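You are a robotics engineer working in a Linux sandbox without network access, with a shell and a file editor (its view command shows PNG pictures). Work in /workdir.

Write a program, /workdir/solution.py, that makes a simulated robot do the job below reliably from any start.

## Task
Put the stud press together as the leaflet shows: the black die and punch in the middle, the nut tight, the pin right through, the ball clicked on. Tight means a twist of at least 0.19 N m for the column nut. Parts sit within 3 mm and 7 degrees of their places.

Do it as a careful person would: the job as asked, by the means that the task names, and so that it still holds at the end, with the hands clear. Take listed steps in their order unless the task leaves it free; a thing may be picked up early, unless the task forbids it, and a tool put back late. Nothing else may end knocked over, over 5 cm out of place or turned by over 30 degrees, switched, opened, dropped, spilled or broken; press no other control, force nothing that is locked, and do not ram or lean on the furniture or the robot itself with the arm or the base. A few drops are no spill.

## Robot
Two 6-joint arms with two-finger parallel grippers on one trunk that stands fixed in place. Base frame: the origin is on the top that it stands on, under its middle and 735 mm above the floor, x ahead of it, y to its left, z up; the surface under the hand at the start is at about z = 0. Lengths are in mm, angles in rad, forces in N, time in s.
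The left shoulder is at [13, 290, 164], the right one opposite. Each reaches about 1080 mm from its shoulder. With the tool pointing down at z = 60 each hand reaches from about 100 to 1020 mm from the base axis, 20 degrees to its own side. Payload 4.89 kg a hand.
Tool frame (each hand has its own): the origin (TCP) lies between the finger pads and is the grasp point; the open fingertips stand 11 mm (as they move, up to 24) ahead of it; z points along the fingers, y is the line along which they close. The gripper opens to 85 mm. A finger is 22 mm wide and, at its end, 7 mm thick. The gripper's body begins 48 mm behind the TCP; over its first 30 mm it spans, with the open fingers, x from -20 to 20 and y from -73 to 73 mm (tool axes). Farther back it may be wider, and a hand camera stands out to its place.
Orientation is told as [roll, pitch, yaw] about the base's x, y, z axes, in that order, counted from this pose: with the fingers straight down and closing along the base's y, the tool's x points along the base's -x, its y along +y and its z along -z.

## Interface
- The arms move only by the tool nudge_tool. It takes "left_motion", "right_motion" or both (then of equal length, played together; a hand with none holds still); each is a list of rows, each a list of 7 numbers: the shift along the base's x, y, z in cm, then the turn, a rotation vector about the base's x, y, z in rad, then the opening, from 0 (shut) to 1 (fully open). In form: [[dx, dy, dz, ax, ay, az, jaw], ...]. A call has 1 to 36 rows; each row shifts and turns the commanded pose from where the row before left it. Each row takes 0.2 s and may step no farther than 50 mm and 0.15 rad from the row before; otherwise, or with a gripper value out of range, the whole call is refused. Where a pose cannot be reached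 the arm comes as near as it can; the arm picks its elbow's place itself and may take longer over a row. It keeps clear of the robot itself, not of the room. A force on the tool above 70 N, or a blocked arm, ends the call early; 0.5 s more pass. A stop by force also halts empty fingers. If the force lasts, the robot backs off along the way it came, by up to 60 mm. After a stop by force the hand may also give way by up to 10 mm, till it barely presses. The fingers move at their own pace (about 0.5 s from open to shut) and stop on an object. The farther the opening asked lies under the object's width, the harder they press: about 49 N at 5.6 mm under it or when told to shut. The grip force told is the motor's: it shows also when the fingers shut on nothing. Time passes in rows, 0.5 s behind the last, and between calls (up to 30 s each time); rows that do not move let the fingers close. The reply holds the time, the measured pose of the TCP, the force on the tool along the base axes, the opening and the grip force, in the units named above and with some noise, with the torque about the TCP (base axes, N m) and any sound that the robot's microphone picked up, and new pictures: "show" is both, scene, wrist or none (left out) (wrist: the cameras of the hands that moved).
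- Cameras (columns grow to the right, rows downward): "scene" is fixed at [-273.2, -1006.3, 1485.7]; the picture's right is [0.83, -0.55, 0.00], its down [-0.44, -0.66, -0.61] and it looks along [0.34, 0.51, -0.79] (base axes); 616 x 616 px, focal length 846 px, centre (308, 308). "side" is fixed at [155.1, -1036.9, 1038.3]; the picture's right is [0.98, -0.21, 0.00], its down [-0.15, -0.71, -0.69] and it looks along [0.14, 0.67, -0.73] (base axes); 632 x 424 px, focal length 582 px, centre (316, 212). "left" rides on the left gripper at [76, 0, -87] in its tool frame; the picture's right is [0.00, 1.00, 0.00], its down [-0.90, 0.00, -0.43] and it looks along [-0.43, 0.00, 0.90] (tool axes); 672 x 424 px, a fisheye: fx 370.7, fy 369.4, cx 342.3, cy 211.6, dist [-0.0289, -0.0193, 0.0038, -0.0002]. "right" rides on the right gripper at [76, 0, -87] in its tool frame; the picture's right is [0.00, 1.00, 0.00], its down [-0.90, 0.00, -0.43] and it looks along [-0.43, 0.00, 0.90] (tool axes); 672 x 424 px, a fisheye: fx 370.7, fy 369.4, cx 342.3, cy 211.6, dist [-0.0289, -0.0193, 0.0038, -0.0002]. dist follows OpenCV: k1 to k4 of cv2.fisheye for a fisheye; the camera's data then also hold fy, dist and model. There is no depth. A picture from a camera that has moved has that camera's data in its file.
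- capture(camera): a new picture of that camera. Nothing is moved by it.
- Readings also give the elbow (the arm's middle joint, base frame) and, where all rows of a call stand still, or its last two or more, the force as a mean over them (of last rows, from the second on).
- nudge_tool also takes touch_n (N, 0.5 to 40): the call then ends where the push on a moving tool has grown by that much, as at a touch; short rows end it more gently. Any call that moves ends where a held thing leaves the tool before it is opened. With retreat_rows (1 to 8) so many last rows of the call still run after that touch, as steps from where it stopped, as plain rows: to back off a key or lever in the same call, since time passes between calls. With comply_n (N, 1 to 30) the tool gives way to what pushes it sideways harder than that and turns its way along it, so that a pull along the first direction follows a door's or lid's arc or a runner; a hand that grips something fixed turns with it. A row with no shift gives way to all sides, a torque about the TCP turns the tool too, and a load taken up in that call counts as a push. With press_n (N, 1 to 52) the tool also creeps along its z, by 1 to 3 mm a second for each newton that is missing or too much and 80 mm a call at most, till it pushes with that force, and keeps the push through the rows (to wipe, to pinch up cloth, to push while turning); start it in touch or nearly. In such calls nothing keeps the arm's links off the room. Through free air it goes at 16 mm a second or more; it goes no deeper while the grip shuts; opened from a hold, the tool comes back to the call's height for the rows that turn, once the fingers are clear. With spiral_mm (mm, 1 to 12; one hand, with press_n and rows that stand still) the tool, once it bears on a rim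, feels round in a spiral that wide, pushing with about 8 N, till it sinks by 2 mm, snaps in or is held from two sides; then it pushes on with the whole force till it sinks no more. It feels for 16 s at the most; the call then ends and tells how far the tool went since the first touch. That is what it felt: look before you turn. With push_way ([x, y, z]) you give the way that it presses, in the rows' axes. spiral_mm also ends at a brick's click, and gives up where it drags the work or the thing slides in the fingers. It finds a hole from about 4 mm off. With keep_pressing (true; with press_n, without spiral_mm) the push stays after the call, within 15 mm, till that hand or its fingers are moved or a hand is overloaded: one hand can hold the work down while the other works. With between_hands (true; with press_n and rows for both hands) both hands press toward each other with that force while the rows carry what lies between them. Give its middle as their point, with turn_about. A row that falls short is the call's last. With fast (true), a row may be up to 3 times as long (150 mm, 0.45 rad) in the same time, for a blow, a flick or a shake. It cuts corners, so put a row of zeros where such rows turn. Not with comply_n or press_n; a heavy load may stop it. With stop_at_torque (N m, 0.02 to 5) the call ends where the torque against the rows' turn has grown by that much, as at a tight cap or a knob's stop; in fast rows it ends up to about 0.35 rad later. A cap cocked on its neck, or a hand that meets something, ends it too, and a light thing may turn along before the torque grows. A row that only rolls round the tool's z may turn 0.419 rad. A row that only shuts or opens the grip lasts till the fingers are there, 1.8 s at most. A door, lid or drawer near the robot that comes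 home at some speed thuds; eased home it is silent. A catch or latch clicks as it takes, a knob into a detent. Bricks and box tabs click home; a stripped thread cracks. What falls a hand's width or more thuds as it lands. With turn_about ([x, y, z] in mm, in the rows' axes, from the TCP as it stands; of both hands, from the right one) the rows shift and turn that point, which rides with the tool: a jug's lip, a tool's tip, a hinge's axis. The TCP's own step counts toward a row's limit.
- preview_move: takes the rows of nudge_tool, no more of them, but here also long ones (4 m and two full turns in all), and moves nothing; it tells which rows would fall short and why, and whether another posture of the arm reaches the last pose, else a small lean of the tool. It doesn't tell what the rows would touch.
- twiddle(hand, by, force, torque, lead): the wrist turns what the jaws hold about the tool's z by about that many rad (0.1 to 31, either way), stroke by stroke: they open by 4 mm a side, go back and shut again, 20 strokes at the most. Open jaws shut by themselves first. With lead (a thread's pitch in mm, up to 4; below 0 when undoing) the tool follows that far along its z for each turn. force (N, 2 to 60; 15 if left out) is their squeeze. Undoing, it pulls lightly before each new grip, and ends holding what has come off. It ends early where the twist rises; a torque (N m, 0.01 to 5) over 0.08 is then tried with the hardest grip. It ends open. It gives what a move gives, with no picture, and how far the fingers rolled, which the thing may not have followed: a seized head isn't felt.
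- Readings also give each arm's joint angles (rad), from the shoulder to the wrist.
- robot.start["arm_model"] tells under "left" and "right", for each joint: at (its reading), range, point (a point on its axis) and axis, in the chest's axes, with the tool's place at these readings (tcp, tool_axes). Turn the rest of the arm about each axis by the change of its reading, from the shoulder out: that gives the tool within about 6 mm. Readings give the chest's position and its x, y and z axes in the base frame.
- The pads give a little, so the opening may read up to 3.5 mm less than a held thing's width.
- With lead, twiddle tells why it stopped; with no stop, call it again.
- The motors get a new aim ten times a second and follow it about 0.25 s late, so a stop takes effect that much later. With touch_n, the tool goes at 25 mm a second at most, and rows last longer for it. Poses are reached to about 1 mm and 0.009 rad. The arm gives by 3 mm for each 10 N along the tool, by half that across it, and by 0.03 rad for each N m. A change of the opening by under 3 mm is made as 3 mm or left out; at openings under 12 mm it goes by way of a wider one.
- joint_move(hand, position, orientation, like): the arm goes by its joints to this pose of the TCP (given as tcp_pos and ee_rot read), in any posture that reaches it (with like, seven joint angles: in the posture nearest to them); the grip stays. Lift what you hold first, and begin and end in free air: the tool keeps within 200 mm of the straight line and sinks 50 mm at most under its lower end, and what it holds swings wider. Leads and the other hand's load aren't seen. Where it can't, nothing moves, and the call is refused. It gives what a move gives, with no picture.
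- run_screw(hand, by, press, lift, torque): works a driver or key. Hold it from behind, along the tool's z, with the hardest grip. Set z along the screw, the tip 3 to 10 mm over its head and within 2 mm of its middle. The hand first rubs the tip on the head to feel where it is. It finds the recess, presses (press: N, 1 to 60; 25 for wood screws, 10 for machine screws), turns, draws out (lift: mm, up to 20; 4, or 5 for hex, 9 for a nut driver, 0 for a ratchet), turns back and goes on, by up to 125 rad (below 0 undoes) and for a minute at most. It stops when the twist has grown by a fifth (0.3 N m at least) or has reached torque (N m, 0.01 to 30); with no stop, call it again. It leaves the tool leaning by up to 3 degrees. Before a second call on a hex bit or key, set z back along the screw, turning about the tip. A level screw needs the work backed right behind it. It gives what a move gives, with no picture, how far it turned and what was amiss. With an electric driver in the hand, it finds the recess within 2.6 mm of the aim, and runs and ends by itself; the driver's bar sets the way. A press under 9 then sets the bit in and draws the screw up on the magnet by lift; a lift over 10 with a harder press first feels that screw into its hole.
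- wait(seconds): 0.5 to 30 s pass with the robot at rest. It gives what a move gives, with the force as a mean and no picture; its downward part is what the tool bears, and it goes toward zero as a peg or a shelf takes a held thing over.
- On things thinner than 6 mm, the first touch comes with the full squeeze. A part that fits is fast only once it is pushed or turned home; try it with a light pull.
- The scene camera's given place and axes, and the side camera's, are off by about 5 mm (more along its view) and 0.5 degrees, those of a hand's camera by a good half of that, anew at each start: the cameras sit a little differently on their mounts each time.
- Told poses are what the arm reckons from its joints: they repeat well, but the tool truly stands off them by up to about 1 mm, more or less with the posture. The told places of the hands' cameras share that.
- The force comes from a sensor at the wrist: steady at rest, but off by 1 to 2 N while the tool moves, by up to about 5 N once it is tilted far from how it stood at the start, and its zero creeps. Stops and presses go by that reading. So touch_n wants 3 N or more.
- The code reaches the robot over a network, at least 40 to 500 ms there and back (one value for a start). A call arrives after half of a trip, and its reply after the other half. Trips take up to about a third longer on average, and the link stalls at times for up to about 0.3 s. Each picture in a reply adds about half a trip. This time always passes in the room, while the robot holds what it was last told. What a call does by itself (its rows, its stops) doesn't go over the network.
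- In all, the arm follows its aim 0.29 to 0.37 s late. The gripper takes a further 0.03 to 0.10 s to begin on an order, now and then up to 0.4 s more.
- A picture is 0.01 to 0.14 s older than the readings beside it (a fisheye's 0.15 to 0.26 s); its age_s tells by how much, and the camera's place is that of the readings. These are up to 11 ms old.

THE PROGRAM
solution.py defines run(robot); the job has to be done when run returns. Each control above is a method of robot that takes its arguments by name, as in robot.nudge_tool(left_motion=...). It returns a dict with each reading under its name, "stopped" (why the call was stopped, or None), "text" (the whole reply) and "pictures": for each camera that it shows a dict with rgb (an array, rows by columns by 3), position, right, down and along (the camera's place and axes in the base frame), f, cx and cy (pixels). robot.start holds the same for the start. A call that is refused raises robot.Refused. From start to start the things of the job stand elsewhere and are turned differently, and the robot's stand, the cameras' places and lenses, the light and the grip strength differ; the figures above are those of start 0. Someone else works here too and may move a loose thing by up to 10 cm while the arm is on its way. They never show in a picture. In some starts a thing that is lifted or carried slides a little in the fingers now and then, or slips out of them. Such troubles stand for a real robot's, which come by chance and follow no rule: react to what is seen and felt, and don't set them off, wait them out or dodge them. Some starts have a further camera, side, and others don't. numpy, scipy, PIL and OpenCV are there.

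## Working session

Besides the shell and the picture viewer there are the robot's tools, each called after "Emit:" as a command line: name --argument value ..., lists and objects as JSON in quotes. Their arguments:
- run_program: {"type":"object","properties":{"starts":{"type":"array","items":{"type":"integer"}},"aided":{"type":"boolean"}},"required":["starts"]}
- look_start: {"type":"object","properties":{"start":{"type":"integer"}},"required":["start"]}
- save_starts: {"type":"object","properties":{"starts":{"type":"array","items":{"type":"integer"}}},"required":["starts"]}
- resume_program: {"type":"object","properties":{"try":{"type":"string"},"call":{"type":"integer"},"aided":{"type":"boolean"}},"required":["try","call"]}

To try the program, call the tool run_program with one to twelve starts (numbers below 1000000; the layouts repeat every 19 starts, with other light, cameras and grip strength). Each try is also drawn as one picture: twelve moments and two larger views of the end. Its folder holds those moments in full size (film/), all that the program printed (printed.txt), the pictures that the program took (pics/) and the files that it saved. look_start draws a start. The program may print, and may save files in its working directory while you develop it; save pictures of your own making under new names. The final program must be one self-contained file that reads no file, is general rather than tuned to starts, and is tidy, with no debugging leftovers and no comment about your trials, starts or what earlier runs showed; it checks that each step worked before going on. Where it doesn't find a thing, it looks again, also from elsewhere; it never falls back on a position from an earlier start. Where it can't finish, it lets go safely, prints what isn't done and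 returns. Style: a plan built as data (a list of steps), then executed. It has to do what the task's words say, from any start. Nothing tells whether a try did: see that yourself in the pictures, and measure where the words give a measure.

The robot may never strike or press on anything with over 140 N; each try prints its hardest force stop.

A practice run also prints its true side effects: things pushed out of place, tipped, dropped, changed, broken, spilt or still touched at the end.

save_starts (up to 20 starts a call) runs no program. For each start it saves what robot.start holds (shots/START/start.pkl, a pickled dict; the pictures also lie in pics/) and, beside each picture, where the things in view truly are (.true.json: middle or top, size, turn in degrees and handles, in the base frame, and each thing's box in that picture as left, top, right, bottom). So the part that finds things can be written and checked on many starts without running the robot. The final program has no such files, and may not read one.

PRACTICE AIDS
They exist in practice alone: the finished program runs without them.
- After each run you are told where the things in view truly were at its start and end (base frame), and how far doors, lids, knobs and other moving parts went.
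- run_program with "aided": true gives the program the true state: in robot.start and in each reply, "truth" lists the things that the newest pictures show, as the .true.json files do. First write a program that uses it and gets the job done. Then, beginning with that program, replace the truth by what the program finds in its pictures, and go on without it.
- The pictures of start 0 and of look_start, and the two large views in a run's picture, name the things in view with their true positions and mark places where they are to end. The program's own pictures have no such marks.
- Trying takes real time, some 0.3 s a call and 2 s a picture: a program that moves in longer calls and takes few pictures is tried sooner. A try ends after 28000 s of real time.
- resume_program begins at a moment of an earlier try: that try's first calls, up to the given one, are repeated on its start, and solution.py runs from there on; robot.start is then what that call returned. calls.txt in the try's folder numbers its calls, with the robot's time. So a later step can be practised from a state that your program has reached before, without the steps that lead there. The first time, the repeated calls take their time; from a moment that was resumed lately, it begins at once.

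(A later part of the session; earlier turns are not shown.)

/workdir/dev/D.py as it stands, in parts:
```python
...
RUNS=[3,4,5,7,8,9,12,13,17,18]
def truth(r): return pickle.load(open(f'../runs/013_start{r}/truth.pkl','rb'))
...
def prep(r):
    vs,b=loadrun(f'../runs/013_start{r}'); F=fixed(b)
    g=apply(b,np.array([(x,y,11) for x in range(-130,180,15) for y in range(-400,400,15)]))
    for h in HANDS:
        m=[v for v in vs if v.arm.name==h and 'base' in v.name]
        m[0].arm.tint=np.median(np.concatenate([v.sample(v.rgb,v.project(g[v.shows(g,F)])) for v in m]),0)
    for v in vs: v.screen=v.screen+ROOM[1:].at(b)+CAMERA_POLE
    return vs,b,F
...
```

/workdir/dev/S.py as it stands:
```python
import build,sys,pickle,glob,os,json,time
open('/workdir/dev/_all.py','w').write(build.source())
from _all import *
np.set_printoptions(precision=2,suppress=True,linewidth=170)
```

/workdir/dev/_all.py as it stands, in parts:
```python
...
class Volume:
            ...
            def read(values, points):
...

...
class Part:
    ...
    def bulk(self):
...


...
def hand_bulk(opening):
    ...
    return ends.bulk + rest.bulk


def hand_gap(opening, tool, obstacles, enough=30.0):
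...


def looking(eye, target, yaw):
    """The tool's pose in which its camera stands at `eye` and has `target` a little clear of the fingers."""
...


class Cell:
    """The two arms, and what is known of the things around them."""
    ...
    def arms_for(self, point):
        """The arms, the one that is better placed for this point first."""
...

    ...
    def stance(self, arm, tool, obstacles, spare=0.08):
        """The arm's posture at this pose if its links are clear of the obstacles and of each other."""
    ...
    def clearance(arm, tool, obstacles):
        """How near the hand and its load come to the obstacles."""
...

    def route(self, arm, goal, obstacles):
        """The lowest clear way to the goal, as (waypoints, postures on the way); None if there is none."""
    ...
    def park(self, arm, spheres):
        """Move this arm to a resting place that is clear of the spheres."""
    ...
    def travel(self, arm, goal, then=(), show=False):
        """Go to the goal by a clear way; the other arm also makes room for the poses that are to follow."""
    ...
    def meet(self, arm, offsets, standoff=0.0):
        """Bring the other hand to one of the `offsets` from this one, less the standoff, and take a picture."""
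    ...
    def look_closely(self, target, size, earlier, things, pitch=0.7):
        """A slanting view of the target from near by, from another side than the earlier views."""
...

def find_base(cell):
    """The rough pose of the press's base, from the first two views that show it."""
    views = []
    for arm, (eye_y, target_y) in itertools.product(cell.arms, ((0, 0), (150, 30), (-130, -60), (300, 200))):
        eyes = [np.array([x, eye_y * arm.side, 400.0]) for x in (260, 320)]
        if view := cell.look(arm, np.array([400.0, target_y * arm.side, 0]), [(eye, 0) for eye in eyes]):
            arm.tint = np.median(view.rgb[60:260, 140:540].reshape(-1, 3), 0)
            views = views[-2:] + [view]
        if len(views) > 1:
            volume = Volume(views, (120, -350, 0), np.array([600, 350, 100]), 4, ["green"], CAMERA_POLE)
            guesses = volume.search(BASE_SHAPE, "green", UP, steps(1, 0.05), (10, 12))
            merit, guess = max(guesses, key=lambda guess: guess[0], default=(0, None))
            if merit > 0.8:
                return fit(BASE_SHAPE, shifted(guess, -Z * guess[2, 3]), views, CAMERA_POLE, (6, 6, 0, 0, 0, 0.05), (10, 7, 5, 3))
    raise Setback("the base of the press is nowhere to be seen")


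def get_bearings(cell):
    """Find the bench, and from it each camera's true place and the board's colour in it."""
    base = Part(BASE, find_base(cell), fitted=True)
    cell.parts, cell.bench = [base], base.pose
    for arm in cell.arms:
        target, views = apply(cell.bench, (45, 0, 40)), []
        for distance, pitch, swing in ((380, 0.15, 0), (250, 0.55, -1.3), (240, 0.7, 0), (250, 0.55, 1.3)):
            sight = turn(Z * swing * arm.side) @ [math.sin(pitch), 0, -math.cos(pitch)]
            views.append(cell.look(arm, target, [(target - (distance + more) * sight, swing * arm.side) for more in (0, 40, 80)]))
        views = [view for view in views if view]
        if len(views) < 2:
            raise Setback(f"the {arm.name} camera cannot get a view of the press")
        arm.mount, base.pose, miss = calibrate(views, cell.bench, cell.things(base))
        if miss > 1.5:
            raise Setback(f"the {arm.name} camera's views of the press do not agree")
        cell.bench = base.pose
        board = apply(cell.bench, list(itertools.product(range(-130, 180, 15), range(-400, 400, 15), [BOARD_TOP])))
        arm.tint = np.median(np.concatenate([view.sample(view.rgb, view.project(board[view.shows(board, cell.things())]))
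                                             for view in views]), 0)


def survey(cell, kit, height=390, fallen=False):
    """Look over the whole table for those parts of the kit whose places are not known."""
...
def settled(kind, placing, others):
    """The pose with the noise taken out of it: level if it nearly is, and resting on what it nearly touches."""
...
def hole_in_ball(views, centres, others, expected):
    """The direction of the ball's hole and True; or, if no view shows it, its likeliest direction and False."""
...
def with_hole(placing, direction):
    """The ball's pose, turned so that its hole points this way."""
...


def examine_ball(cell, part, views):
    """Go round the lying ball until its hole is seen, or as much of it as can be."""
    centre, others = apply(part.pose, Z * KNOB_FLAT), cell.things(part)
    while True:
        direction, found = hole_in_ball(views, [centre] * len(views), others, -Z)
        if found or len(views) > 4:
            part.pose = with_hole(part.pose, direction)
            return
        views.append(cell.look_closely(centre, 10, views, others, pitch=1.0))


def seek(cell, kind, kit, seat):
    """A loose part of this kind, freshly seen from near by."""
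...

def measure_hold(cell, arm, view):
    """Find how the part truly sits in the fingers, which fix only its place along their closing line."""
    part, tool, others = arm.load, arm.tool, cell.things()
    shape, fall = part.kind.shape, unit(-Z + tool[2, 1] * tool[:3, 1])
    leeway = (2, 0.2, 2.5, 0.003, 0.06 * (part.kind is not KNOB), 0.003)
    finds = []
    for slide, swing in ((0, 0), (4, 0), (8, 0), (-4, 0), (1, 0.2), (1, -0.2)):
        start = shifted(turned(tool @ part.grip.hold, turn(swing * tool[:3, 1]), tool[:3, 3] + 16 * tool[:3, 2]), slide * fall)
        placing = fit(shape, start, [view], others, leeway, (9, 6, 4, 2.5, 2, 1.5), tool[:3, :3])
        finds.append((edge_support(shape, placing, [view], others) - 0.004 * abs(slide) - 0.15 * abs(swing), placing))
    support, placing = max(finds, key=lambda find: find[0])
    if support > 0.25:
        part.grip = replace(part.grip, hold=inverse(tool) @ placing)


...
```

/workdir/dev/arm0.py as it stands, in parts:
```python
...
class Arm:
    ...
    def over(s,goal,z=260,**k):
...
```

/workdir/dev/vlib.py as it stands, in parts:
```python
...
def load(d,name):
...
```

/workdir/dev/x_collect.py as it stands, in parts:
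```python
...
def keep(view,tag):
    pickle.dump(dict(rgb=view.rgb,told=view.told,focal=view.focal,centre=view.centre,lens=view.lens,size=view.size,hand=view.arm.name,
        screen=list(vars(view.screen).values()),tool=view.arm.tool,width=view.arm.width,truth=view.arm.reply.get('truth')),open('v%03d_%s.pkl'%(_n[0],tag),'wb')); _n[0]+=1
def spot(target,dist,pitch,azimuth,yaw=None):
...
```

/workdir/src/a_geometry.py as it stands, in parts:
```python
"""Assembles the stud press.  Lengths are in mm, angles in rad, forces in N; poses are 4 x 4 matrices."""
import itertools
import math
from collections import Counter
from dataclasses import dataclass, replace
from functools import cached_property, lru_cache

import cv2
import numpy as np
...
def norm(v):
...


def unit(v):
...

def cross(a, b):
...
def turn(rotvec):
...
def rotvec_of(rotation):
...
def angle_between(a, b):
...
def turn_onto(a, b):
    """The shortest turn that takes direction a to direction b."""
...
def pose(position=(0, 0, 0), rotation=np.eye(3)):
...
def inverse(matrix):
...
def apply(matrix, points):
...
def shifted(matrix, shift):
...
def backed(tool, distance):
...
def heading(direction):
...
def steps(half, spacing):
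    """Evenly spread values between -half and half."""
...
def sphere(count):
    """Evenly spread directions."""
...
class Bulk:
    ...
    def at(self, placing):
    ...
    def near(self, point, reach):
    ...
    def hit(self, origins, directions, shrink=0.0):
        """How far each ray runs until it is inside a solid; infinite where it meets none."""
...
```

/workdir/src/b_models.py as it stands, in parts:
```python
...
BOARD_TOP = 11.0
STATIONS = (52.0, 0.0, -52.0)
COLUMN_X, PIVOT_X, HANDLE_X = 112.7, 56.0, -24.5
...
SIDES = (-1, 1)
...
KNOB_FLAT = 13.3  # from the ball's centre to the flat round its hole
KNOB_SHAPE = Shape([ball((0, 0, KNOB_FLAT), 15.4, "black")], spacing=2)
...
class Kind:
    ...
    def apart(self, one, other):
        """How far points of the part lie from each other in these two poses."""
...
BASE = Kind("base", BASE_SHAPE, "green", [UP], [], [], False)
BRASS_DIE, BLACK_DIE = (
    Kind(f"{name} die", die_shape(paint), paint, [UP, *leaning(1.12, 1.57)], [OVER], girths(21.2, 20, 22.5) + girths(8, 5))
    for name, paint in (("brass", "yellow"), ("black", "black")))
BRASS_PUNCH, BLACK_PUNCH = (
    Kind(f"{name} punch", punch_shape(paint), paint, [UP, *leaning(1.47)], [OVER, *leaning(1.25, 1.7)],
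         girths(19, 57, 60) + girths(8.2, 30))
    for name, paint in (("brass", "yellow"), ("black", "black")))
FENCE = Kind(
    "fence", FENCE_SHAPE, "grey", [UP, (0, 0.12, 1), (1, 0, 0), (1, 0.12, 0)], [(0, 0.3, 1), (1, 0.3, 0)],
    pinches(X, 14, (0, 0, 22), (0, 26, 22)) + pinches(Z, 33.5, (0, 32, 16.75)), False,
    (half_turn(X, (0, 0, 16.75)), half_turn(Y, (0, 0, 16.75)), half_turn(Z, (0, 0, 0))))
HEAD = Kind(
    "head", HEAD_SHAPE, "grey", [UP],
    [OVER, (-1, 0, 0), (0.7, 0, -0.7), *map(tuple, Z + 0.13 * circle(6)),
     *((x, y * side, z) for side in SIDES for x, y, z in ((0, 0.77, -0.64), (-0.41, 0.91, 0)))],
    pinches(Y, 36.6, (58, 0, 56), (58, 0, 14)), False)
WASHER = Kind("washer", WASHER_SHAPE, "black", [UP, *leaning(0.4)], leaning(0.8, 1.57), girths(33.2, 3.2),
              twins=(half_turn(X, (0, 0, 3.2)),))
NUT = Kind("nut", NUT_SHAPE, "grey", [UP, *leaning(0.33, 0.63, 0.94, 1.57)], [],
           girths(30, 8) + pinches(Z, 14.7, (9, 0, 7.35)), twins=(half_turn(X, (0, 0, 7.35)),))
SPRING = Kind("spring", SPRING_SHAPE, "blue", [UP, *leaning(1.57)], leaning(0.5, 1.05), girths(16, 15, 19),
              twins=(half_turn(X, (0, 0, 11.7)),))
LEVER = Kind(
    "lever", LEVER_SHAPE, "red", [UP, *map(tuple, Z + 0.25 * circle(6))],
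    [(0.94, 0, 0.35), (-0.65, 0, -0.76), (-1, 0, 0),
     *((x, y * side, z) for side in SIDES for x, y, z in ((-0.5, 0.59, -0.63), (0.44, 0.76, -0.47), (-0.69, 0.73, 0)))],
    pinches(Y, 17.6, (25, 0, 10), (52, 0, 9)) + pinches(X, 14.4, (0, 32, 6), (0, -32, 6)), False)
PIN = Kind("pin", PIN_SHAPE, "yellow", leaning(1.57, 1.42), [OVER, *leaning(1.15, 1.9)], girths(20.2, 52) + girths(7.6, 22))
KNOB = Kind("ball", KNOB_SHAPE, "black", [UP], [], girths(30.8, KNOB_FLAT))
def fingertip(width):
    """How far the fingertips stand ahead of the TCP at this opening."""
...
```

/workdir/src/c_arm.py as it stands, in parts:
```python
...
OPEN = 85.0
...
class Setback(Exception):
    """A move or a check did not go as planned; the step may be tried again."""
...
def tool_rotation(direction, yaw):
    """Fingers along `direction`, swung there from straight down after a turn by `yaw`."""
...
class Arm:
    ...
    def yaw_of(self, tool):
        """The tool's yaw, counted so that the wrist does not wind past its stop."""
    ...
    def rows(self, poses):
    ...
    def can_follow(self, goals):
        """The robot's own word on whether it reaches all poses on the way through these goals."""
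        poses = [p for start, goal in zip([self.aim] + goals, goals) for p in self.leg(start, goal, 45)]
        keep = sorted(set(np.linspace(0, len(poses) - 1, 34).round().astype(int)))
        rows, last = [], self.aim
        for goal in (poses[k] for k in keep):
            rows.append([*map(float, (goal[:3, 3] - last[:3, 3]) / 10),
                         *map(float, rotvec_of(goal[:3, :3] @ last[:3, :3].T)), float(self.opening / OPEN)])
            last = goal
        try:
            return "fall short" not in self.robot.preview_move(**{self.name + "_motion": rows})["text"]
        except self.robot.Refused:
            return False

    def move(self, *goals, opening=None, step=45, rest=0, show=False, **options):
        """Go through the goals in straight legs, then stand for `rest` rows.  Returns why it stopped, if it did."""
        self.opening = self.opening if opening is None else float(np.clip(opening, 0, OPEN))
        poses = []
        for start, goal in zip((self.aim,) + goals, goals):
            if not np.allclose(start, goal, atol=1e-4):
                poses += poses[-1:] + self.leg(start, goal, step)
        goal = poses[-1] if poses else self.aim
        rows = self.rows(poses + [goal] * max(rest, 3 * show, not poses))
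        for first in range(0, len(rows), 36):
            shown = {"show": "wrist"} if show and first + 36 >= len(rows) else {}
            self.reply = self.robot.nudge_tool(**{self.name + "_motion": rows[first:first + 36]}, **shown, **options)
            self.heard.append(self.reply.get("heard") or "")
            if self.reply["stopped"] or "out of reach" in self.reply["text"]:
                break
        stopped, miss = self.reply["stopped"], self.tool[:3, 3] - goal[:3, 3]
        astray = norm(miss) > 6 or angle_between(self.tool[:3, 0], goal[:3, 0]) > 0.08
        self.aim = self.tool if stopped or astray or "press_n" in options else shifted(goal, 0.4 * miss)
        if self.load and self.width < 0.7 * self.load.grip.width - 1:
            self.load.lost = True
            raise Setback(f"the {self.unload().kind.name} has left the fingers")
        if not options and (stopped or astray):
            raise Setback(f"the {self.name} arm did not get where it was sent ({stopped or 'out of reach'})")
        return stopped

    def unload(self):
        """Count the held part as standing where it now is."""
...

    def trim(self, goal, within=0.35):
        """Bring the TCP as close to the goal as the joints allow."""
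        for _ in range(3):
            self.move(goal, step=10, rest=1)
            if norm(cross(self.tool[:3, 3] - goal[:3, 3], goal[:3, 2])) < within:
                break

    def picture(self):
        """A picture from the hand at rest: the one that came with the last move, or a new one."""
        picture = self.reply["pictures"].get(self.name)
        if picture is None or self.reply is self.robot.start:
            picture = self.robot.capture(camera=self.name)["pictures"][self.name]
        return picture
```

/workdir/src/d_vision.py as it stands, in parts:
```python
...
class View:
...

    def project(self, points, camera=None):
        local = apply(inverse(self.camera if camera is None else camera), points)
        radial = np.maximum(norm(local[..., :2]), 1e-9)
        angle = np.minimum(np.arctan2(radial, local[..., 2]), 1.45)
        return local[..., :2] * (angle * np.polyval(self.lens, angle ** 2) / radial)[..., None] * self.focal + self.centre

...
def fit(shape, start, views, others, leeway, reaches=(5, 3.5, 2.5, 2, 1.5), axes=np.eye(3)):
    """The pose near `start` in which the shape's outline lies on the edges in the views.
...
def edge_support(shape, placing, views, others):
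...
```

```bash
cd /workdir && cat > src/h_grips.py <<'E'
# ---------------------------------------------------------------- choosing grips

SPREAD = 10.0  # how much wider than a part the fingers open
STANDOFF = 45.0  # the straight run of the open hand to a part and away from it
LIFT = 55.0
HOVER = 22.0  # the gap between a part and its seat while both are looked at
NO_WAY = (np.inf, None)


@dataclass
class Grip:
    hold: np.ndarray  # the part's pose in the tool frame
    width: float
    cost: float
    central: bool


@lru_cache(maxsize=None)
def grips_on(kind):
    """All ways to have the pads on the kind's pinches: from any side, and more or less deep and off centre."""
    grips = []
    for (rank, (middle, across, width)), side, lean in itertools.product(
            enumerate(kind.pinches), SIDES[kind.round:], np.arange(0, 2 * np.pi, np.pi / 12)):
        along = turn(across * lean) @ (-X if across[2] else -Z)
        rotation = np.column_stack([cross(side * across, along), side * across, along])
        for aside, depth in itertools.product((0, -4, 4, -7, 7), (2, 4, 6, 9, 13)):
            tool = pose(middle - rotation @ [aside, 0, fingertip(width) - depth], rotation)
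            grips.append(Grip(inverse(tool), width, 0.3 * rank + 0.05 * abs(aside) + 1.6 / depth, aside == 0))
    return grips


def cheapest(candidates, judge):
    """The cheapest (cost, result) that `judge` makes of the candidates, given as (least cost, item)."""
    best = NO_WAY
    for least, item in sorted(candidates, key=lambda candidate: candidate[0]):
        if least >= best[0] - 0.04:
            break
        best = min(best, judge(least, item), key=lambda outcome: outcome[0])
    return best


def tools_at(arm, kind, grip, placing, steepest):
    """Costs and poses of the tool that has this grip on a part in this pose."""
    tools = placing @ kind.symmetries @ inverse(grip.hold)
    lean = np.arccos(-tools[:, 2, 2].clip(-1, 1))
    outward = unit((placing[:3, 3] - arm.root) * [1, 1, 0])
    return np.where(lean < steepest, lean ** 2 + 0.1 * (1 + tools[:, :3, 0] @ outward), np.inf), tools


def plan_reach(cell, arm, part, grip, placing, out, steepest, wanted):
    """(cost, tool) for taking or leaving the part in this pose, from which the shift `out` frees it."""
    things = cell.things(part).near(placing[:3, 3], 900)
    around = things + part.kind.shape.bulk.at(placing)

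    def judge(cost, tool):
        if not cell.stance(arm, tool, things):
            return NO_WAY
        room = wanted
        for share in (0, 0.33, 0.67, 1):
            room = min(room, hand_gap(grip.width, shifted(tool, share * out), things, wanted))
            if room > 0.5:
                room = min(room, hand_gap(grip.width + SPREAD, backed(tool, share * STANDOFF), around, wanted))
            if room <= 0.5:
                return NO_WAY
        if cell.stance(arm, shifted(tool, out), things) and cell.stance(arm, backed(tool, STANDOFF), things):
            return cost + 0.4 * (wanted - room), tool
        return NO_WAY

    return cheapest(zip(*tools_at(arm, part.kind, grip, placing, steepest)), judge)


def plan_pick(cell, arm, part, grip):
    return plan_reach(cell, arm, part, grip, part.pose, Z * LIFT, 1.15, 3.5)


def plan_fit(cell, arm, part, grip, step):
    """(cost, (tool, how far short of its seat the part then is)) for fitting the part with this grip."""
    def judge(least, short):
        out = -step.way_in(cell) * (step.entry + HOVER - short)
        cost, tool = plan_reach(cell, arm, part, grip, step.home(cell, short), out, step.steepest, 2.0)
        return least + cost, (tool, short)

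    return cheapest({0.15 * slack: step.rest + slack for slack in (0, step.slack / 2, step.slack)}.items(), judge)


def least_fit_cost(cell, arm, grip, step):
    return tools_at(arm, step.kind, grip, step.home(cell), step.steepest)[0].min()


def plan_handover(cell, giver, part, held, step):
    """(cost, (grip, poses in the giver's tool frame)) for the other hand to take the part over and then fit it."""
    taker, holding = cell.other(giver), hand_bulk(held.width) + hand_bulk(held.width + SPREAD)
    loaded = holding + part.kind.shape.bulk.at(held.hold)

    def clear(grip, offset):
        return offset[2, 2] < 0.3 and all(
            hand_gap(grip.width, shifted(offset, Z * back), holding, 3) >= 3
            and hand_gap(grip.width + SPREAD, backed(offset, back), loaded, 3) >= 3 for back in (0, 15, 30, 50, 80))

    def judge(_, grip):
        offsets = [offset for offset in held.hold @ part.kind.symmetries @ inverse(grip.hold) if clear(grip, offset)]
        return (grip.cost + plan_fit(cell, taker, part, grip, step)[0], (grip, offsets)) if offsets else NO_WAY

    return cheapest([(grip.cost + least_fit_cost(cell, taker, grip, step), grip)
                     for grip in grips_on(part.kind) if grip.central], judge)


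def choose_grip(cell, part, step):
    """(arm, grip, tool) for picking the part up: so that it can be fitted at once, or else be handed over."""
    def direct(_, choice):
        arm, grip, cost = choice
        pick, tool = plan_pick(cell, arm, part, grip)
        return NO_WAY if tool is None else (cost + pick + plan_fit(cell, arm, part, grip, step)[0], (arm, grip, tool))

    def handed_over(_, choice):
        arm, grip, cost = choice
        pick, tool = plan_pick(cell, arm, part, grip)
        return (cost + pick, (arm, grip, tool)) if tool is not None and plan_handover(cell, arm, part, grip, step)[1] else NO_WAY

    picks = [(tools_at(arm, part.kind, grip, part.pose, 1.15)[0].min(), arm, grip, grip.cost + 0.5 * rank)
             for rank, arm in enumerate(cell.arms_for(part.middle)) for grip in grips_on(part.kind)]
    picks = [(least + cost, (arm, grip, cost)) for least, arm, grip, cost in picks if least < np.inf]
    choice = cheapest([(least + least_fit_cost(cell, *choice[:2], step), choice) for least, choice in picks], direct)[1]
    choice = choice or cheapest([pick for pick in picks if pick[1][1].central], handed_over)[1]
    if choice is None:
        raise Setback(f"there is no room to take the {part.kind.name}")
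    return choice
E
cat > src/i_actions.py <<'E'
# ---------------------------------------------------------------- handling the parts

def close_on(arm, part, grip):
    arm.move(opening=0, rest=3)
    if abs(arm.width - grip.width) > 3.5:
        arm.move(opening=max(arm.width, grip.width) + SPREAD, rest=2)
        arm.move(backed(arm.aim, STANDOFF), step=15)
        raise Setback(f"the fingers did not close on the {part.kind.name} as they should")


def reach_in(arm, tool, part):
    """Run the open hand straight in to the pose; it backs out if it meets something on the way."""
    standoff = arm.aim
    arm.move(backed(tool, 20), step=15)
    if arm.move(tool, step=3, touch_n=5, rest=1):
        if (tool - arm.tool)[:3, 3] @ tool[:3, 2] > 3:
            arm.move(backed(arm.aim, 20), standoff, step=15)
            raise Setback(f"the hand met something on its way to the {part.kind.name}")
        arm.move(backed(arm.aim, 1), step=3)


def pick_up(cell, part, step):
    kind = part.kind
    arm, grip, tool = choose_grip(cell, part, step)
    arm.move(opening=grip.width + SPREAD)
    cell.travel(arm, backed(tool, STANDOFF), then=[tool, shifted(tool, Z * LIFT)], show=True)
    views, others = [cell.view(arm)], cell.things(part)
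    seen = fit(kind.shape, part.pose, views, others, (1.5, 1.5, 0.3, 0.005, 0.005, 0.02 * (not kind.round)), (6, 4, 3, 2, 1.5))
    if likeness(kind, seen, views, others) < 0.3:
        raise Setback(f"the {kind.name} is no longer where it was")
    reach_in(arm, seen @ inverse(part.pose) @ tool, part)
    close_on(arm, part, grip)
    arm.load, part.grip = part, grip
    if arm.move(shifted(arm.aim, Z * LIFT), step=5, touch_n=22):
        let_go(arm)
        raise Setback(f"the {kind.name} is stuck")
    return arm


def let_go(arm):
    """Open the fingers and draw the hand back."""
    width, part = arm.load.grip.width, arm.unload()
    arm.move(opening=width + SPREAD, rest=2)
    arm.move(backed(arm.aim, STANDOFF), step=15, show=True)
    return part


def put_down(cell, arm):
    """Set the held part down on a free spot of the board."""
    part, things = arm.load, cell.things()
    spots = apply(cell.bench, list(itertools.product(range(-90, 150, 30), range(-370, 371, 37), [BOARD_TOP + 30])))
    for spot in sorted(spots, key=lambda spot: norm(spot - arm.aim[:3, 3])):
        rotation = tool_rotation(-Z, heading(spot - arm.root))
        below = max(fingertip(part.grip.width), apply(part.grip.hold, part.kind.shape.skin)[:, 2].max())
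        tool = pose(spot + Z * below, rotation)
        if cell.stance(arm, tool, things) and cell.clearance(arm, tool, things) > 28 and cell.route(arm, tool, things):
            cell.travel(arm, tool)
            arm.move(shifted(tool, -Z * 50), step=2, touch_n=4)
            break
    let_go(arm).lost = True


def hand_over(cell, giver, step):
    part, taker = giver.load, cell.other(giver)
    plan = plan_handover(cell, giver, part, part.grip, step)[1]
    if plan is None:
        put_down(cell, giver)
        raise Setback(f"the {part.kind.name} cannot be fitted as it is held")
    grip, offsets = plan
    taker.move(opening=grip.width + SPREAD)
    offset = cell.meet(giver, offsets, STANDOFF)
    held = giver.tool @ part.grip.hold
    seen = fit(part.kind.shape, held, [cell.view(taker)], cell.things(), (1, 1, 1, 0.003, 0.003, 0.003), (6, 4, 3, 2, 1.5))
    reach_in(taker, seen @ inverse(held) @ giver.tool @ offset, part)
    close_on(taker, part, grip)
    let_go(giver)
    taker.load, part.grip = part, grip
    giver.move(backed(giver.aim, STANDOFF), step=15)
    return taker


def inspect_ball(cell, arm):
    """Show the held ball to the other camera until that has seen its hole squarely; False if it never does."""
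    part, other = arm.load, cell.other(arm)
    own = cell.view(arm)
    measure_hold(cell, arm, own)
    centre, hand = apply(part.grip.hold, Z * KNOB_FLAT), hand_bulk(part.grip.width)
    views, centres = [own.moved(inverse(arm.tool))], [centre]
    other.move(opening=OPEN)
    for _ in range(5):
        hole = -part.grip.hold[:3, 2]
        ways = [way for way in sphere(150) if way @ hole > 0.86 and np.isinf(hand.hit(centre + 16 * way, way[None], -3)[0])]
        offsets = [pose(centre, turn_onto(Z, way)) @ looking(Z * 165, np.zeros(3), yaw) for way in ways for yaw in steps(np.pi, 0.8)]
        offsets = [offset for offset in offsets if hand_gap(OPEN, offset, hand) > 15]
        if not offsets:
            break
        cell.meet(arm, offsets)
        views.append(cell.view(other).moved(inverse(arm.tool)))
        seen = fit(KNOB_SHAPE, part.grip.hold, views[-1:], hand[:0], (1.5, 1.5, 1.5, 0, 0, 0), (7, 5, 3, 2, 1.5))
        centres.append(apply(seen, Z * KNOB_FLAT))
        other.move(backed(other.aim, 60))
        hole, found = hole_in_ball(views, centres, hand[:0], hole)
        part.grip = replace(part.grip, hold=with_hole(part.grip.hold, hole))
        if found and angle_between(hole, views[-1].eye - centre) < 0.8:
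            return True
    return False


def make_ready(cell, arm, step):
    """Pass the part from hand to hand until one can fit it; gives that arm."""
    for _ in range(3):
        if (step.kind is not KNOB or inspect_ball(cell, arm)) and plan_fit(cell, arm, arm.load, arm.load.grip, step)[0] < np.inf:
            return arm
        arm = hand_over(cell, arm, step)
    raise Setback(f"neither hand gets a grip with which it can fit the {step.kind.name}")


def line_up(cell, arm, step):
    """Hover before the seat and look at both; gives the tool's goal and how far short of its seat that leaves the part."""
    part = arm.load
    for _ in range(3):
        cost, plan = plan_fit(cell, arm, part, part.grip, step)
        if cost == np.inf:
            break
        tool, short = plan
        placing = tool @ part.grip.hold
        hover = shifted(tool, -step.way_in(cell) * (step.entry + HOVER - short))
        cell.travel(arm, hover, then=[tool, backed(tool, STANDOFF)], show=True)
        view = cell.view(arm)
        measure_hold(cell, arm, view)
        held = part.kind.shape.bulk.at(arm.tool @ part.grip.hold)
        goal = drift(cell, view, step.support(cell), held) @ placing @ inverse(part.grip.hold)
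        if norm((goal - tool)[:3, 3]) < 6 and angle_between(goal[:3, 2], tool[:3, 2]) < 0.1:
            return goal, short
    raise Setback(f"the {part.kind.name} has shifted in the fingers")


def fit_in(cell, arm, step):
    """Guide the held part into its seat, feeling round for the way in where it catches."""
    goal, short = line_up(cell, arm, step)
    way, hover = step.way_in(cell), arm.aim
    mouth = shifted(goal, -way * (step.entry - short + 4))

    def left():
        return (goal - arm.tool)[:3, 3] @ way

    arm.trim(mouth, way)
    arm.move(shifted(goal, way * (3 if short == step.rest else 0)), step=2, rest=1, touch_n=step.touch)
    for press in (10, 12, 16, 22):
        if left() > 1.5:
            arm.move(rest=3, press_n=press, spiral_mm=4, push_way=way.tolist())
    if left() > 2.5:
        arm.move(shifted(arm.aim, -way * (step.entry - short + 4 - left())), step=4, touch_n=25)
        arm.move(hover, step=10)
        raise Setback(f"the {step.kind.name} does not go into its seat")


def is_seated(cell, part, step, views):
    """Whether the views show the part in its seat, or resting on the way into it."""
    part.pose = step.home(cell, step.rest)
    views = [view.moved(inverse(drift(cell, view, step.support(cell)))) for view in views]
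    others, finds = cell.things(part), []
    for short in np.linspace(0, step.rest, 1 + int(step.rest / 3)):
        placing = fit(part.kind.shape, step.home(cell, short), views, others, (1, 1, 1.5, 0.02, 0.02, 0.02), (7, 5, 3, 2, 1.5))
        if part.kind.apart(placing, step.home(cell, short)) < 2.8:
            finds.append((likeness(part.kind, placing, views, others), short))
    score, short = max(finds, default=(0, step.rest))
    part.pose = step.home(cell, short)
    return score > 0.35


def second_look(cell, part):
    views = []
    for _ in range(2):
        views.append(cell.look_closely(part.middle, 0.8 * part.kind.shape.radius, views, cell.things(part)))
    return views


def come_over(cell, part, step, opening, height):
    """Bring a hand straight over the part's axis; gives the arm and its pose with the fingertips at that height of the part."""
    place, things = apply(part.pose, Z * (height + fingertip(opening))), cell.things()
    for arm in sorted(cell.arms, key=lambda arm: norm(arm.aim[:3, 3] - place)):
        for swing in (0, -0.5, 0.5, -1, 1):
            tool = pose(place, tool_rotation(-Z, heading(place - arm.root) + swing))
            if cell.stance(arm, tool, things) and cell.stance(arm, backed(tool, STANDOFF), things):
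                arm.move(opening=opening)
                cell.travel(arm, backed(tool, STANDOFF), then=[tool], show=True)
                return arm, drift(cell, cell.view(arm), step.support(cell)) @ tool
    raise Setback(f"no hand can get over the {part.kind.name}")


def screw_down(cell, part, step):
    arm, tool = come_over(cell, part, step, 40, 3.5)
    reach_in(arm, tool, part)
    tight = any(arm.screw(NUT_TORQUE, THREAD_PITCH) for _ in range(6))
    arm.unwind(STANDOFF)
    arm.move(backed(tool, STANDOFF), show=True)
    home = replace(step, rest=0.0)
    if not (tight and (is_seated(cell, part, home, [cell.view(arm)]) or is_seated(cell, part, home, second_look(cell, part)))):
        raise Setback("the nut is not down tight")


def click_on(cell, part, step):
    arm, tool = come_over(cell, part, step, 0, KNOB_FLAT + 15.4)
    arm.move(backed(tool, 6), step=15)
    if arm.move(backed(tool, -8), step=2, touch_n=4):
        for press in (40, 52):
            if not any("snap" in sound for hand in cell.arms for sound in hand.heard):
                arm.move(rest=15, press_n=press)
    arm.move(backed(tool, STANDOFF), step=15)
    if not any("snap" in sound for hand in cell.arms for sound in hand.heard):
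        raise Setback("the ball has not clicked on")
E
cat > src/j_plan.py <<'E'
# ---------------------------------------------------------------- the plan

NUT_TORQUE, THREAD_PITCH = 0.3, 1.25
TRIES = 8


@dataclass
class Step:
    """One part, and how it is fitted to the part that it goes `on`, in that part's frame."""
    kind: Kind
    on: Kind
    seat: np.ndarray
    entry: float  # how far short of its seat it first meets something
    way: tuple = (0, 0, -1)  # the direction in which it goes in
    touch: float = 5.0  # the push at which it counts as having caught
    slack: float = 0.0  # how far it may be left to slide home by its weight
    steepest: float = 1.0  # how far the hand may lean
    rest: float = 0.0  # how far short of its seat it stays until `finish` drives it home
    finish: Callable = None

    def support(self, cell):
        return next(part for part in cell.parts if part.fitted and part.kind is self.on)

    def way_in(self, cell):
        return self.support(cell).pose[:3, :3] @ self.way

    def home(self, cell, short=0.0):
        return shifted(self.support(cell).pose @ self.seat, -short * self.way_in(cell))


PLAN = [
    *(Step(kind, BASE, pose((0, y, 30.8)), entry=14, slack=5)
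      for kind, y in zip((BRASS_DIE, BLACK_DIE, BRASS_DIE), STATIONS)),
    Step(FENCE, BASE, pose((33, 0, 28.5)), entry=17),
    Step(HEAD, BASE, pose((0, 0, 87)), entry=88, touch=9, steepest=0.6),
    Step(WASHER, BASE, pose((COLUMN_X, 0, 156.3)), entry=19, slack=4),
    Step(NUT, BASE, pose((COLUMN_X, 0, 162.6)), entry=12.5, rest=8.3, finish=screw_down),
    *(Step(SPRING, HEAD, pose((0, y, 15)), entry=4) for y in STATIONS),
    *(Step(kind, HEAD, pose((0, y, -13)), entry=52, slack=5)
      for kind, y in zip((BRASS_PUNCH, BLACK_PUNCH, BRASS_PUNCH), STATIONS)),
    Step(LEVER, HEAD, pose((0, 0, 51.5)), entry=21),
    Step(PIN, HEAD, pose((PIVOT_X, 23.5, 60.6), turn_onto(Z, -Y)), entry=42, way=(0, 1, 0), touch=8),
    Step(KNOB, LEVER, pose((HANDLE_X, 0, 79)), entry=13.5, steepest=1.7, rest=1.3, finish=click_on),
]
KIT = [step.kind for step in PLAN]


def carry_out(cell, step):
    """Fit the step's part; after a setback, go on from wherever the part then is."""
    part, placed = None, False
    for _ in range(TRIES):
        try:
            placed = placed and is_seated(cell, part, step, second_look(cell, part))
            if not placed:
                arm = next((arm for arm in cell.arms if arm.load), None)
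                if arm is None:
                    part = seek(cell, step.kind, KIT, step.home(cell))
                    arm = pick_up(cell, part, step)
                arm = make_ready(cell, arm, step)
                fit_in(cell, arm, step)
                placed = True
                let_go(arm)
                if not is_seated(cell, part, step, [cell.view(arm)]):
                    continue
            if step.finish:
                step.finish(cell, part, step)
            part.fitted = True
            return True
        except Setback as setback:
            print(f"Setback: {setback}.")
            if part:
                part.setbacks += 1
    return False


def withdraw(cell):
    """Put down whatever is still held, and take both hands away from the press."""
    for arm in cell.arms:
        with suppress(Setback):
            if arm.load:
                put_down(cell, arm)
        with suppress(Setback):
            cell.park(arm, np.array([[*apply(cell.bench, (50, 0, 120)), 130]]))


def run(robot):
    cell, remaining = Cell(robot), list(PLAN)
    try:
        get_bearings(cell)
        survey(cell, KIT)
        while remaining and carry_out(cell, remaining[0]):
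            remaining.pop(0)
    except (Setback, Missing, robot.Refused) as trouble:
        print(f"Stopping: {trouble}.")
    if cell.bench is not None:
        withdraw(cell)
    print("Not fitted: " + ", ".join(step.kind.name for step in remaining) + "." if remaining else "The press is assembled.")
E
python3 - <<'E'
p='/workdir/src/c_arm.py'; s=open(p).read()
a=s.index('    def trim('); b=s.index('    def picture(')
s=s[:a]+'''    def trim(self, goal, way):
        """Bring the TCP as close to the line through the goal along `way` as the joints allow."""
        for _ in range(3):
            self.move(goal, step=10, rest=1)
            if norm(cross(self.tool[:3, 3] - goal[:3, 3], way)) < 0.35:
                break

    def screw(self, torque, pitch):
        """Turn what lies between the fingers down its thread for a while; True once it is that tight."""
        self.reply = self.robot.twiddle(hand=self.name, by=31, torque=torque, lead=pitch)
        self.aim, self.opening = self.tool, self.width
        return "rose to the torque" in (self.reply["stopped"] or "")

    def unwind(self, back):
        """Draw the hand back, and roll it away from the wrist's stop."""
        roll = -0.4 * np.sign(self.reply[self.name + "_joint angles"][-1])
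        goal = self.aim @ pose(-Z * back, turn(Z * roll))
        self.reply = self.robot.nudge_tool(**{self.name + "_motion": self.rows([goal])})
        self.aim = goal

'''+s[b:]
open(p,'w').write(s)
p='/workdir/src/d_vision.py'; s=open(p).read()
s=s.replace('''    def project(self, points, camera=None):''','''    def moved(self, change):
        """The same view, with the camera and its screen moved in this way."""
        view = copy.copy(self)
        view.camera, view.screen = change @ self.camera, self.screen.at(change)
        return view

    def project(self, points, camera=None):''')
open(p,'w').write(s)
p='/workdir/src/a_geometry.py'; s=open(p).read()
s=s.replace('import itertools\n','import copy\nimport itertools\n').replace('from dataclasses import','from contextlib import suppress\nfrom dataclasses import').replace('lru_cache\n','lru_cache\nfrom typing import Callable\n',1)
open(p,'w').write(s)
E
cat > dev/x_log.py <<'E'
# ---- development hooks
import pickle as _pk, time as _t, traceback as _tb, functools as _ft, resource as _rs
_S=dict(n=0,cell=None,calls=0,depth=0)
def _f(x):
    if isinstance(x,np.ndarray): return str(np.round(x[:3,3] if x.shape==(4,4) else x,1).tolist()).replace(', ',' ')
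    if isinstance(x,(float,np.floating)): return '%.2f'%x
    return str(x)
def log(*a):
    c=_S['cell']; clock=max(arm.reply['clock'] for arm in c.arms) if c else 0
    open('log.txt','a').write('%5.0f #%d '%(clock,_S['calls'])+' '.join(_f(x) for x in a)+'\n')
def _state():
    c=_S['cell']
    return dict(bench=c.bench,parts=[(p.kind.name,p.pose,p.grip and (p.grip.hold,p.grip.width,p.grip.cost),p.lost,p.fitted) for p in c.parts],
        arms=[(a.name,a.mount,a.tint,a.aim,a.opening,a.load and c.parts.index(a.load),a.tool) for a in c.arms],calls=_S['calls'])
def _save(view,tag):
    _S['n']+=1; name='v%03d_%s.pkl'%(_S['n'],tag.replace(' ','_'))
    _pk.dump(dict(png=cv2.imencode('.png',view.rgb)[1],told=view.told,camera=view.camera,focal=view.focal,centre=view.centre,lens=view.lens,size=view.size,hand=view.arm.name,
        screen=list(vars(view.screen).values()),state=_state(),truth=view.arm.reply.get('truth')),open(name,'wb')); return name[:4]
_view=Cell.view
def _v(self,arm):
    v=_view(self,arm); v.tag=_save(v,[f.name for f in _tb.extract_stack() if f.name in('find_base','get_bearings','survey','examine','examine_ball','pick_up','hand_over','inspect_ball','line_up','second_look','come_over','screw_down','carry_out')][-1]+'_'+_S.get('kind','')); return v
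Cell.view=_v
def _wrap(name,after=None,before=None):
    f=globals()[name]
    @_ft.wraps(f)
    def g(*a,**k):
        t=_t.process_time(); b=before(*a,**k) if before else None
        try: r=f(*a,**k)
        except (Setback,Missing) as e: log('!!',name,e); raise
        if after: log(name,*after(r,b,*a,**k),'cpu%.1f'%(_t.process_time()-t))
        return r
    globals()[name]=g
_tilt=lambda T:round(math.degrees(angle_between(T[:3,2],Z)))
_lean=lambda T:round(math.degrees(angle_between(T[:3,2],-Z)))
def _b(cell,T): return inverse(cell.bench)@T
_wrap('get_bearings',lambda r,b,c:(c.bench,heading(c.bench[:3,0])*1e3,*[a.mount for a in c.arms]))
_wrap('survey',lambda r,b,c,*a,**k:[' '.join('%s%s/%d'%(p.kind.name.replace('brass ','').replace('black ','b'),str(p.middle.round().astype(int).tolist()).replace(', ',' '),_tilt(p.pose)) for p in c.parts if not p.fitted)])
_idf=identify
def identify(w,*a,**k):
    r=_idf(w,*a,**k); _S['score']=[round(float(f[0]),2) for f in r]; return r
_wrap('examine',lambda r,b,c,p:(p.kind.name,[v.tag for v in r],p.middle,'moved',norm(p.middle-b),'tilt',_tilt(p.pose),_S.get('score')),lambda c,p:p.middle)
_wrap('examine_ball',lambda r,b,c,p,v:(len(v),-p.pose[:3,2]))
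_wrap('choose_grip',lambda r,b,c,p,s:(r[0].name,'lean',_lean(r[2]),'w',r[1].width,'cost',r[1].cost,'mid',apply(r[1].hold,p.kind.shape.centre),'rel',_lean(r[1].hold)))
_wrap('reach_in',lambda r,b,arm,tool,p:('corr',b,'miss',(arm.tool-tool)[:3,3],arm.reply['stopped'] or ''),lambda arm,tool,p:(tool-backed(arm.aim,-STANDOFF))[:3,3])
_wrap('pick_up',lambda r,b,c,p,s:('width',r.width,'F',r.force))
_wrap('hand_over',lambda r,b,c,g,s:(r.name,'width',r.width,r.tool,_lean(r.tool)))
_wrap('inspect_ball',lambda r,b,c,a:(r,(-a.load.grip.hold[:3,2]*100).round()))
_wrap('put_down',lambda r,b,c,a:(a.tool,))
def _hold(r,b,c,a,v):
    h=a.load.grip.hold; k=a.load.kind
    return v.tag,'d',apply(h,k.shape.centre)-apply(b,k.shape.centre),'rot',np.degrees(rotvec_of(h[:3,:3]@b[:3,:3].T))[1],'sup',edge_support(k.shape,a.tool@h,[v],c.things())
_wrap('measure_hold',_hold,lambda c,a,v:a.load.grip.hold)
_wrap('line_up',lambda r,b,c,a,s:('drift',_S['drift'],'short',r[1],'lean',_lean(r[0]),'yaw',a.yaw_of(r[0])))
_dr=drift
def drift(c,v,p,h=None):
    r=_dr(c,v,p,h); _S['drift']=np.r_[apply(r,p.pose[:3,3])-p.pose[:3,3],heading(r[:3,0])*1e3]; return r
_lu=line_up
def line_up(c,a,s):
    r=_lu(c,a,s); _S['goal']=r[0]; _S['way']=s.way_in(c); return r
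_mv=Arm.move
def _m(self,*g,**k):
    r=_mv(self,*g,**k)
    if ('touch_n' in k or 'press_n' in k) and _tb.extract_stack()[-2].name in('fit_in','click_on'):
        log('   ','spiral' if 'spiral_mm' in k else 'press' if 'press_n' in k else 'touch','off',(self.tool-_S['goal'])[:3,3],'F',self.force,'w',self.width,(r or '')[:60],self.reply.get('heard') or '')
    return r
Arm.move=_m
_sc=Arm.screw
def _s(self,*a):
    r=_sc(self,*a); log('    screw',self.tool,self.reply['stopped']); return r
Arm.screw=_s
_wrap('fit_in')
_lk=likeness
def likeness(*a):
    r=_lk(*a); _S['like']=r; _S['likepose']=a[1]; return r
_wrap('is_seated',lambda r,b,c,p,s,v:(r,[x.tag for x in v],'like',_S['like'],'off',(_S['likepose']-p.pose)[:3,3],'drift',_S['drift']),lambda *a:_S.update(like=0.))
_ri=reach_in
def reach_in(*a):
    _S['prelike']=_S.get('like'); log('    like',_S.get('like')); return _ri(*a)
for _n in('screw_down','click_on','seek','make_ready'): _wrap(_n)
_co=carry_out
def carry_out(c,s):
    _S['kind']=s.kind.name; k=[i for i,x in enumerate(PLAN) if x is s][0]; _pk.dump(_state(),open('state%02d.pkl'%k,'wb'))
    log('== STEP',k,s.kind.name,'rss',_rs.getrusage(0).ru_maxrss//1024); return _co(c,s)
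class _R:
    def __init__(s,r): s._r=r
    def __getattr__(s,n):
        x=getattr(s._r,n)
        if n in('nudge_tool','twiddle','capture','preview_move','wait'):
            def g(**k):
                _S['calls']+=1; r=x(**k)
                if r.get('heard') : log('    heard',r['heard'])
                if r.get('stopped') and 'touch_n' not in k and 'press_n' not in k and n!='twiddle' or 'out of reach' in r.get('text',''): log('    STOP',r.get('stopped'),r['text'][-200:] if 'out of reach' in r['text'] else '')
                return r
            return g
        return x
_ci=Cell.__init__
def _c(self,robot): _ci(self,robot); _S['cell']=self
Cell.__init__=_c
_run=run
def run(robot):
    try: _run(_R(robot)); log('END')
    except Exception: log(_tb.format_exc()); raise
E
cat > dev/t17.py <<'E'
from D import *
class FR:
    def __init__(s,n): s.start=pickle.load(open(f'../shots/{n}/start.pkl','rb'))
def fake(r):
    vs,b,F=prep(r); cell=Cell(FR(r)); cell.bench=b; cell.parts=[Part(BASE,b,fitted=True)]; cell.surveyed=True
    f=f'../tmp/finds{r}.pkl'
    if not os.path.exists(f):
        sv=[v for v in vs if 'survey' in v.name]; t=time.time()
        for least in (0.55,0.15):
            missing=list((Counter(KIT)-Counter(p.kind for p in cell.parts)).elements())
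            if missing: cell.parts+=[Part(k,P) for s,k,P in identify(missing,sv,*apply(b,SURVEY_BOX),cell.things(),2.5) if s>least]
        print('survey',r,round(time.time()-t),[(j[0],j[1] and round(j[1])) for j in judge([(1,p.kind,p.pose) for p in cell.parts],truth(r)) if j[1] is None or j[1]>5])
        pickle.dump([(p.kind.name,p.pose) for p in cell.parts[1:]],open(f,'wb')); cell.parts=cell.parts[:1]
    K={k.name:k for k in KIT}
    cell.parts+=[Part(K[n],P) for n,P in pickle.load(open(f,'rb'))]
    for p in cell.parts[1:]: p.pose=settled(p.kind,p.pose,cell.things(p))
    return cell
if __name__=='__main__':
  for r in map(int,sys.argv[1:]) if sys.argv[1:] else RUNS:
    cell=fake(r); line=''
    for step in PLAN:
        ps=[p for p in cell.parts if p.kind is step.kind and not p.fitted]
        if not ps: line+=f' {step.kind.name}:MISSING'; cell.parts.append(Part(step.kind,step.home(cell),fitted=True)); continue
        p=ps[0]; t=time.time()
        try:
            arm,grip,tool=choose_grip(cell,p,step); c,(ft,short)=(lambda x:(x[0],x[1] or (None,None)))(plan_fit(cell,arm,p,grip,step))
            L=lambda T:round(math.degrees(angle_between(T[:3,2],-Z)))
            line+=f' {p.kind.name.split()[-1]}:{arm.name[0]}{L(tool)}/'+(f'{L(ft)}' if ft is not None else 'HAND')+f' g{grip.cost:.1f}'+(f' s{short}' if short else '')+(f' {time.time()-t:.0f}s' if time.time()-t>1.5 else '')+','
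        except Setback as e: line+=f' {p.kind.name}:FAIL {time.time()-t:.0f}s,'
        p.pose,p.fitted=step.home(cell),True
    print(r,line,flush=True)
E
cd dev && (python3 t17.py 3 4 5 7 8 > ../tmp/o1.txt 2>&1 & python3 t17.py 9 12 13 17 18 > ../tmp/o2.txt 2>&1; wait); cat ../tmp/o1.txt ../tmp/o2.txt
```

```text
Traceback (most recent call last):
  File "/workdir/dev/t17.py", line 1, in <module>
    from D import *
  File "/workdir/dev/D.py", line 1, in <module>
    from S import *
  File "/workdir/dev/S.py", line 4, in <module>
    np.set_printoptions(precision=2,suppress=True,linewidth=170)
    ^^
NameError: name 'np' is not defined
survey 9 27 [('nut', 614)]
9  die:r6/0 g0.6 2s, die:r0/0 g0.7, die:r6/0 g0.6, fence:l9/0 g0.4, head:l0/0 g0.1, washer:l6/0 g0.4 s2.0 10s, nut:r7/HAND g0.2 2s, spring:r15/15 g0.3, spring:r8/0 g0.2, spring:r0/0 g0.2, punch:r4/0 g0.1, punch:r0/0 g0.1, punch:r0/0 g0.1, lever:r0/0 g0.3, pin:r1/0 g0.5, ball:l0/0 g0.2 s1.3,
survey 12 25 []
12  die:r0/0 g0.4, die:l0/0 g0.4, die:r0/0 g0.4, fence:l11/15 g0.4, head:l0/0 g0.1, washer:l0/0 g0.4 s2.0 11s, nut:l0/0 g0.4 s8.3, spring:l0/0 g0.4, spring:r50/45 g1.2 4s, spring:r0/0 g0.2, punch:r0/0 g0.1, punch:r0/0 g0.1, punch:r0/0 g0.1, lever:r6/15 g0.3, pin:r6/0 g0.5, ball:l0/0 g0.2 s1.3,
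survey 13 22 []
13  brass die:FAIL 135s, die:r22/45 g1.2 7s, die:r0/0 g0.7, fence:l1/0 g0.4, head:l0/0 g0.1, washer:l8/0 g0.4 s2.0 9s, nut:l0/0 g0.4 s8.3, spring:r0/0 g0.2, spring:r9/0 g0.7 2s, spring:r0/0 g0.2, punch:r4/0 g0.1, punch:r0/0 g0.1, punch:r0/0 g0.1, lever:r0/0 g0.3, pin:r7/0 g0.5, ball:l13/0 g0.2 s1.3,
survey 17 31 []
17  die:r0/0 g0.7, die:l15/15 g0.7 4s, die:r0/0 g0.4, fence:l0/0 g0.4, head:l0/0 g0.1, washer:l0/0 g0.4 s2.0 11s, nut:l0/0 g0.4 s8.3, spring:r0/0 g0.2, spring:r15/15 g0.3, spring:r10/0 g0.2, punch:r3/0 g0.1, punch:r0/0 g0.1, punch:r0/0 g0.1, lever:r0/0 g0.3, pin:r8/0 g0.6, ball:l0/0 g0.2 s1.3,
survey 18 33 [('fence', 8)]
18  die:r6/0 g0.7, die:r15/15 g0.7 4s, die:r6/0 g0.4, fence:l12/HAND g1.4 6s, head:l0/0 g0.1, washer:l0/0 g0.4 s2.0 11s, nut:l0/0 g0.4 s8.3, spring:FAIL 16s, spring:r0/0 g0.2, spring:r10/0 g0.2, punch:r0/0 g0.1, punch:r0/0 g0.1, punch:r0/0 g0.1, lever:r0/0 g0.3, pin:r7/0 g0.5, ball:l0/0 g0.2 s1.3,
```

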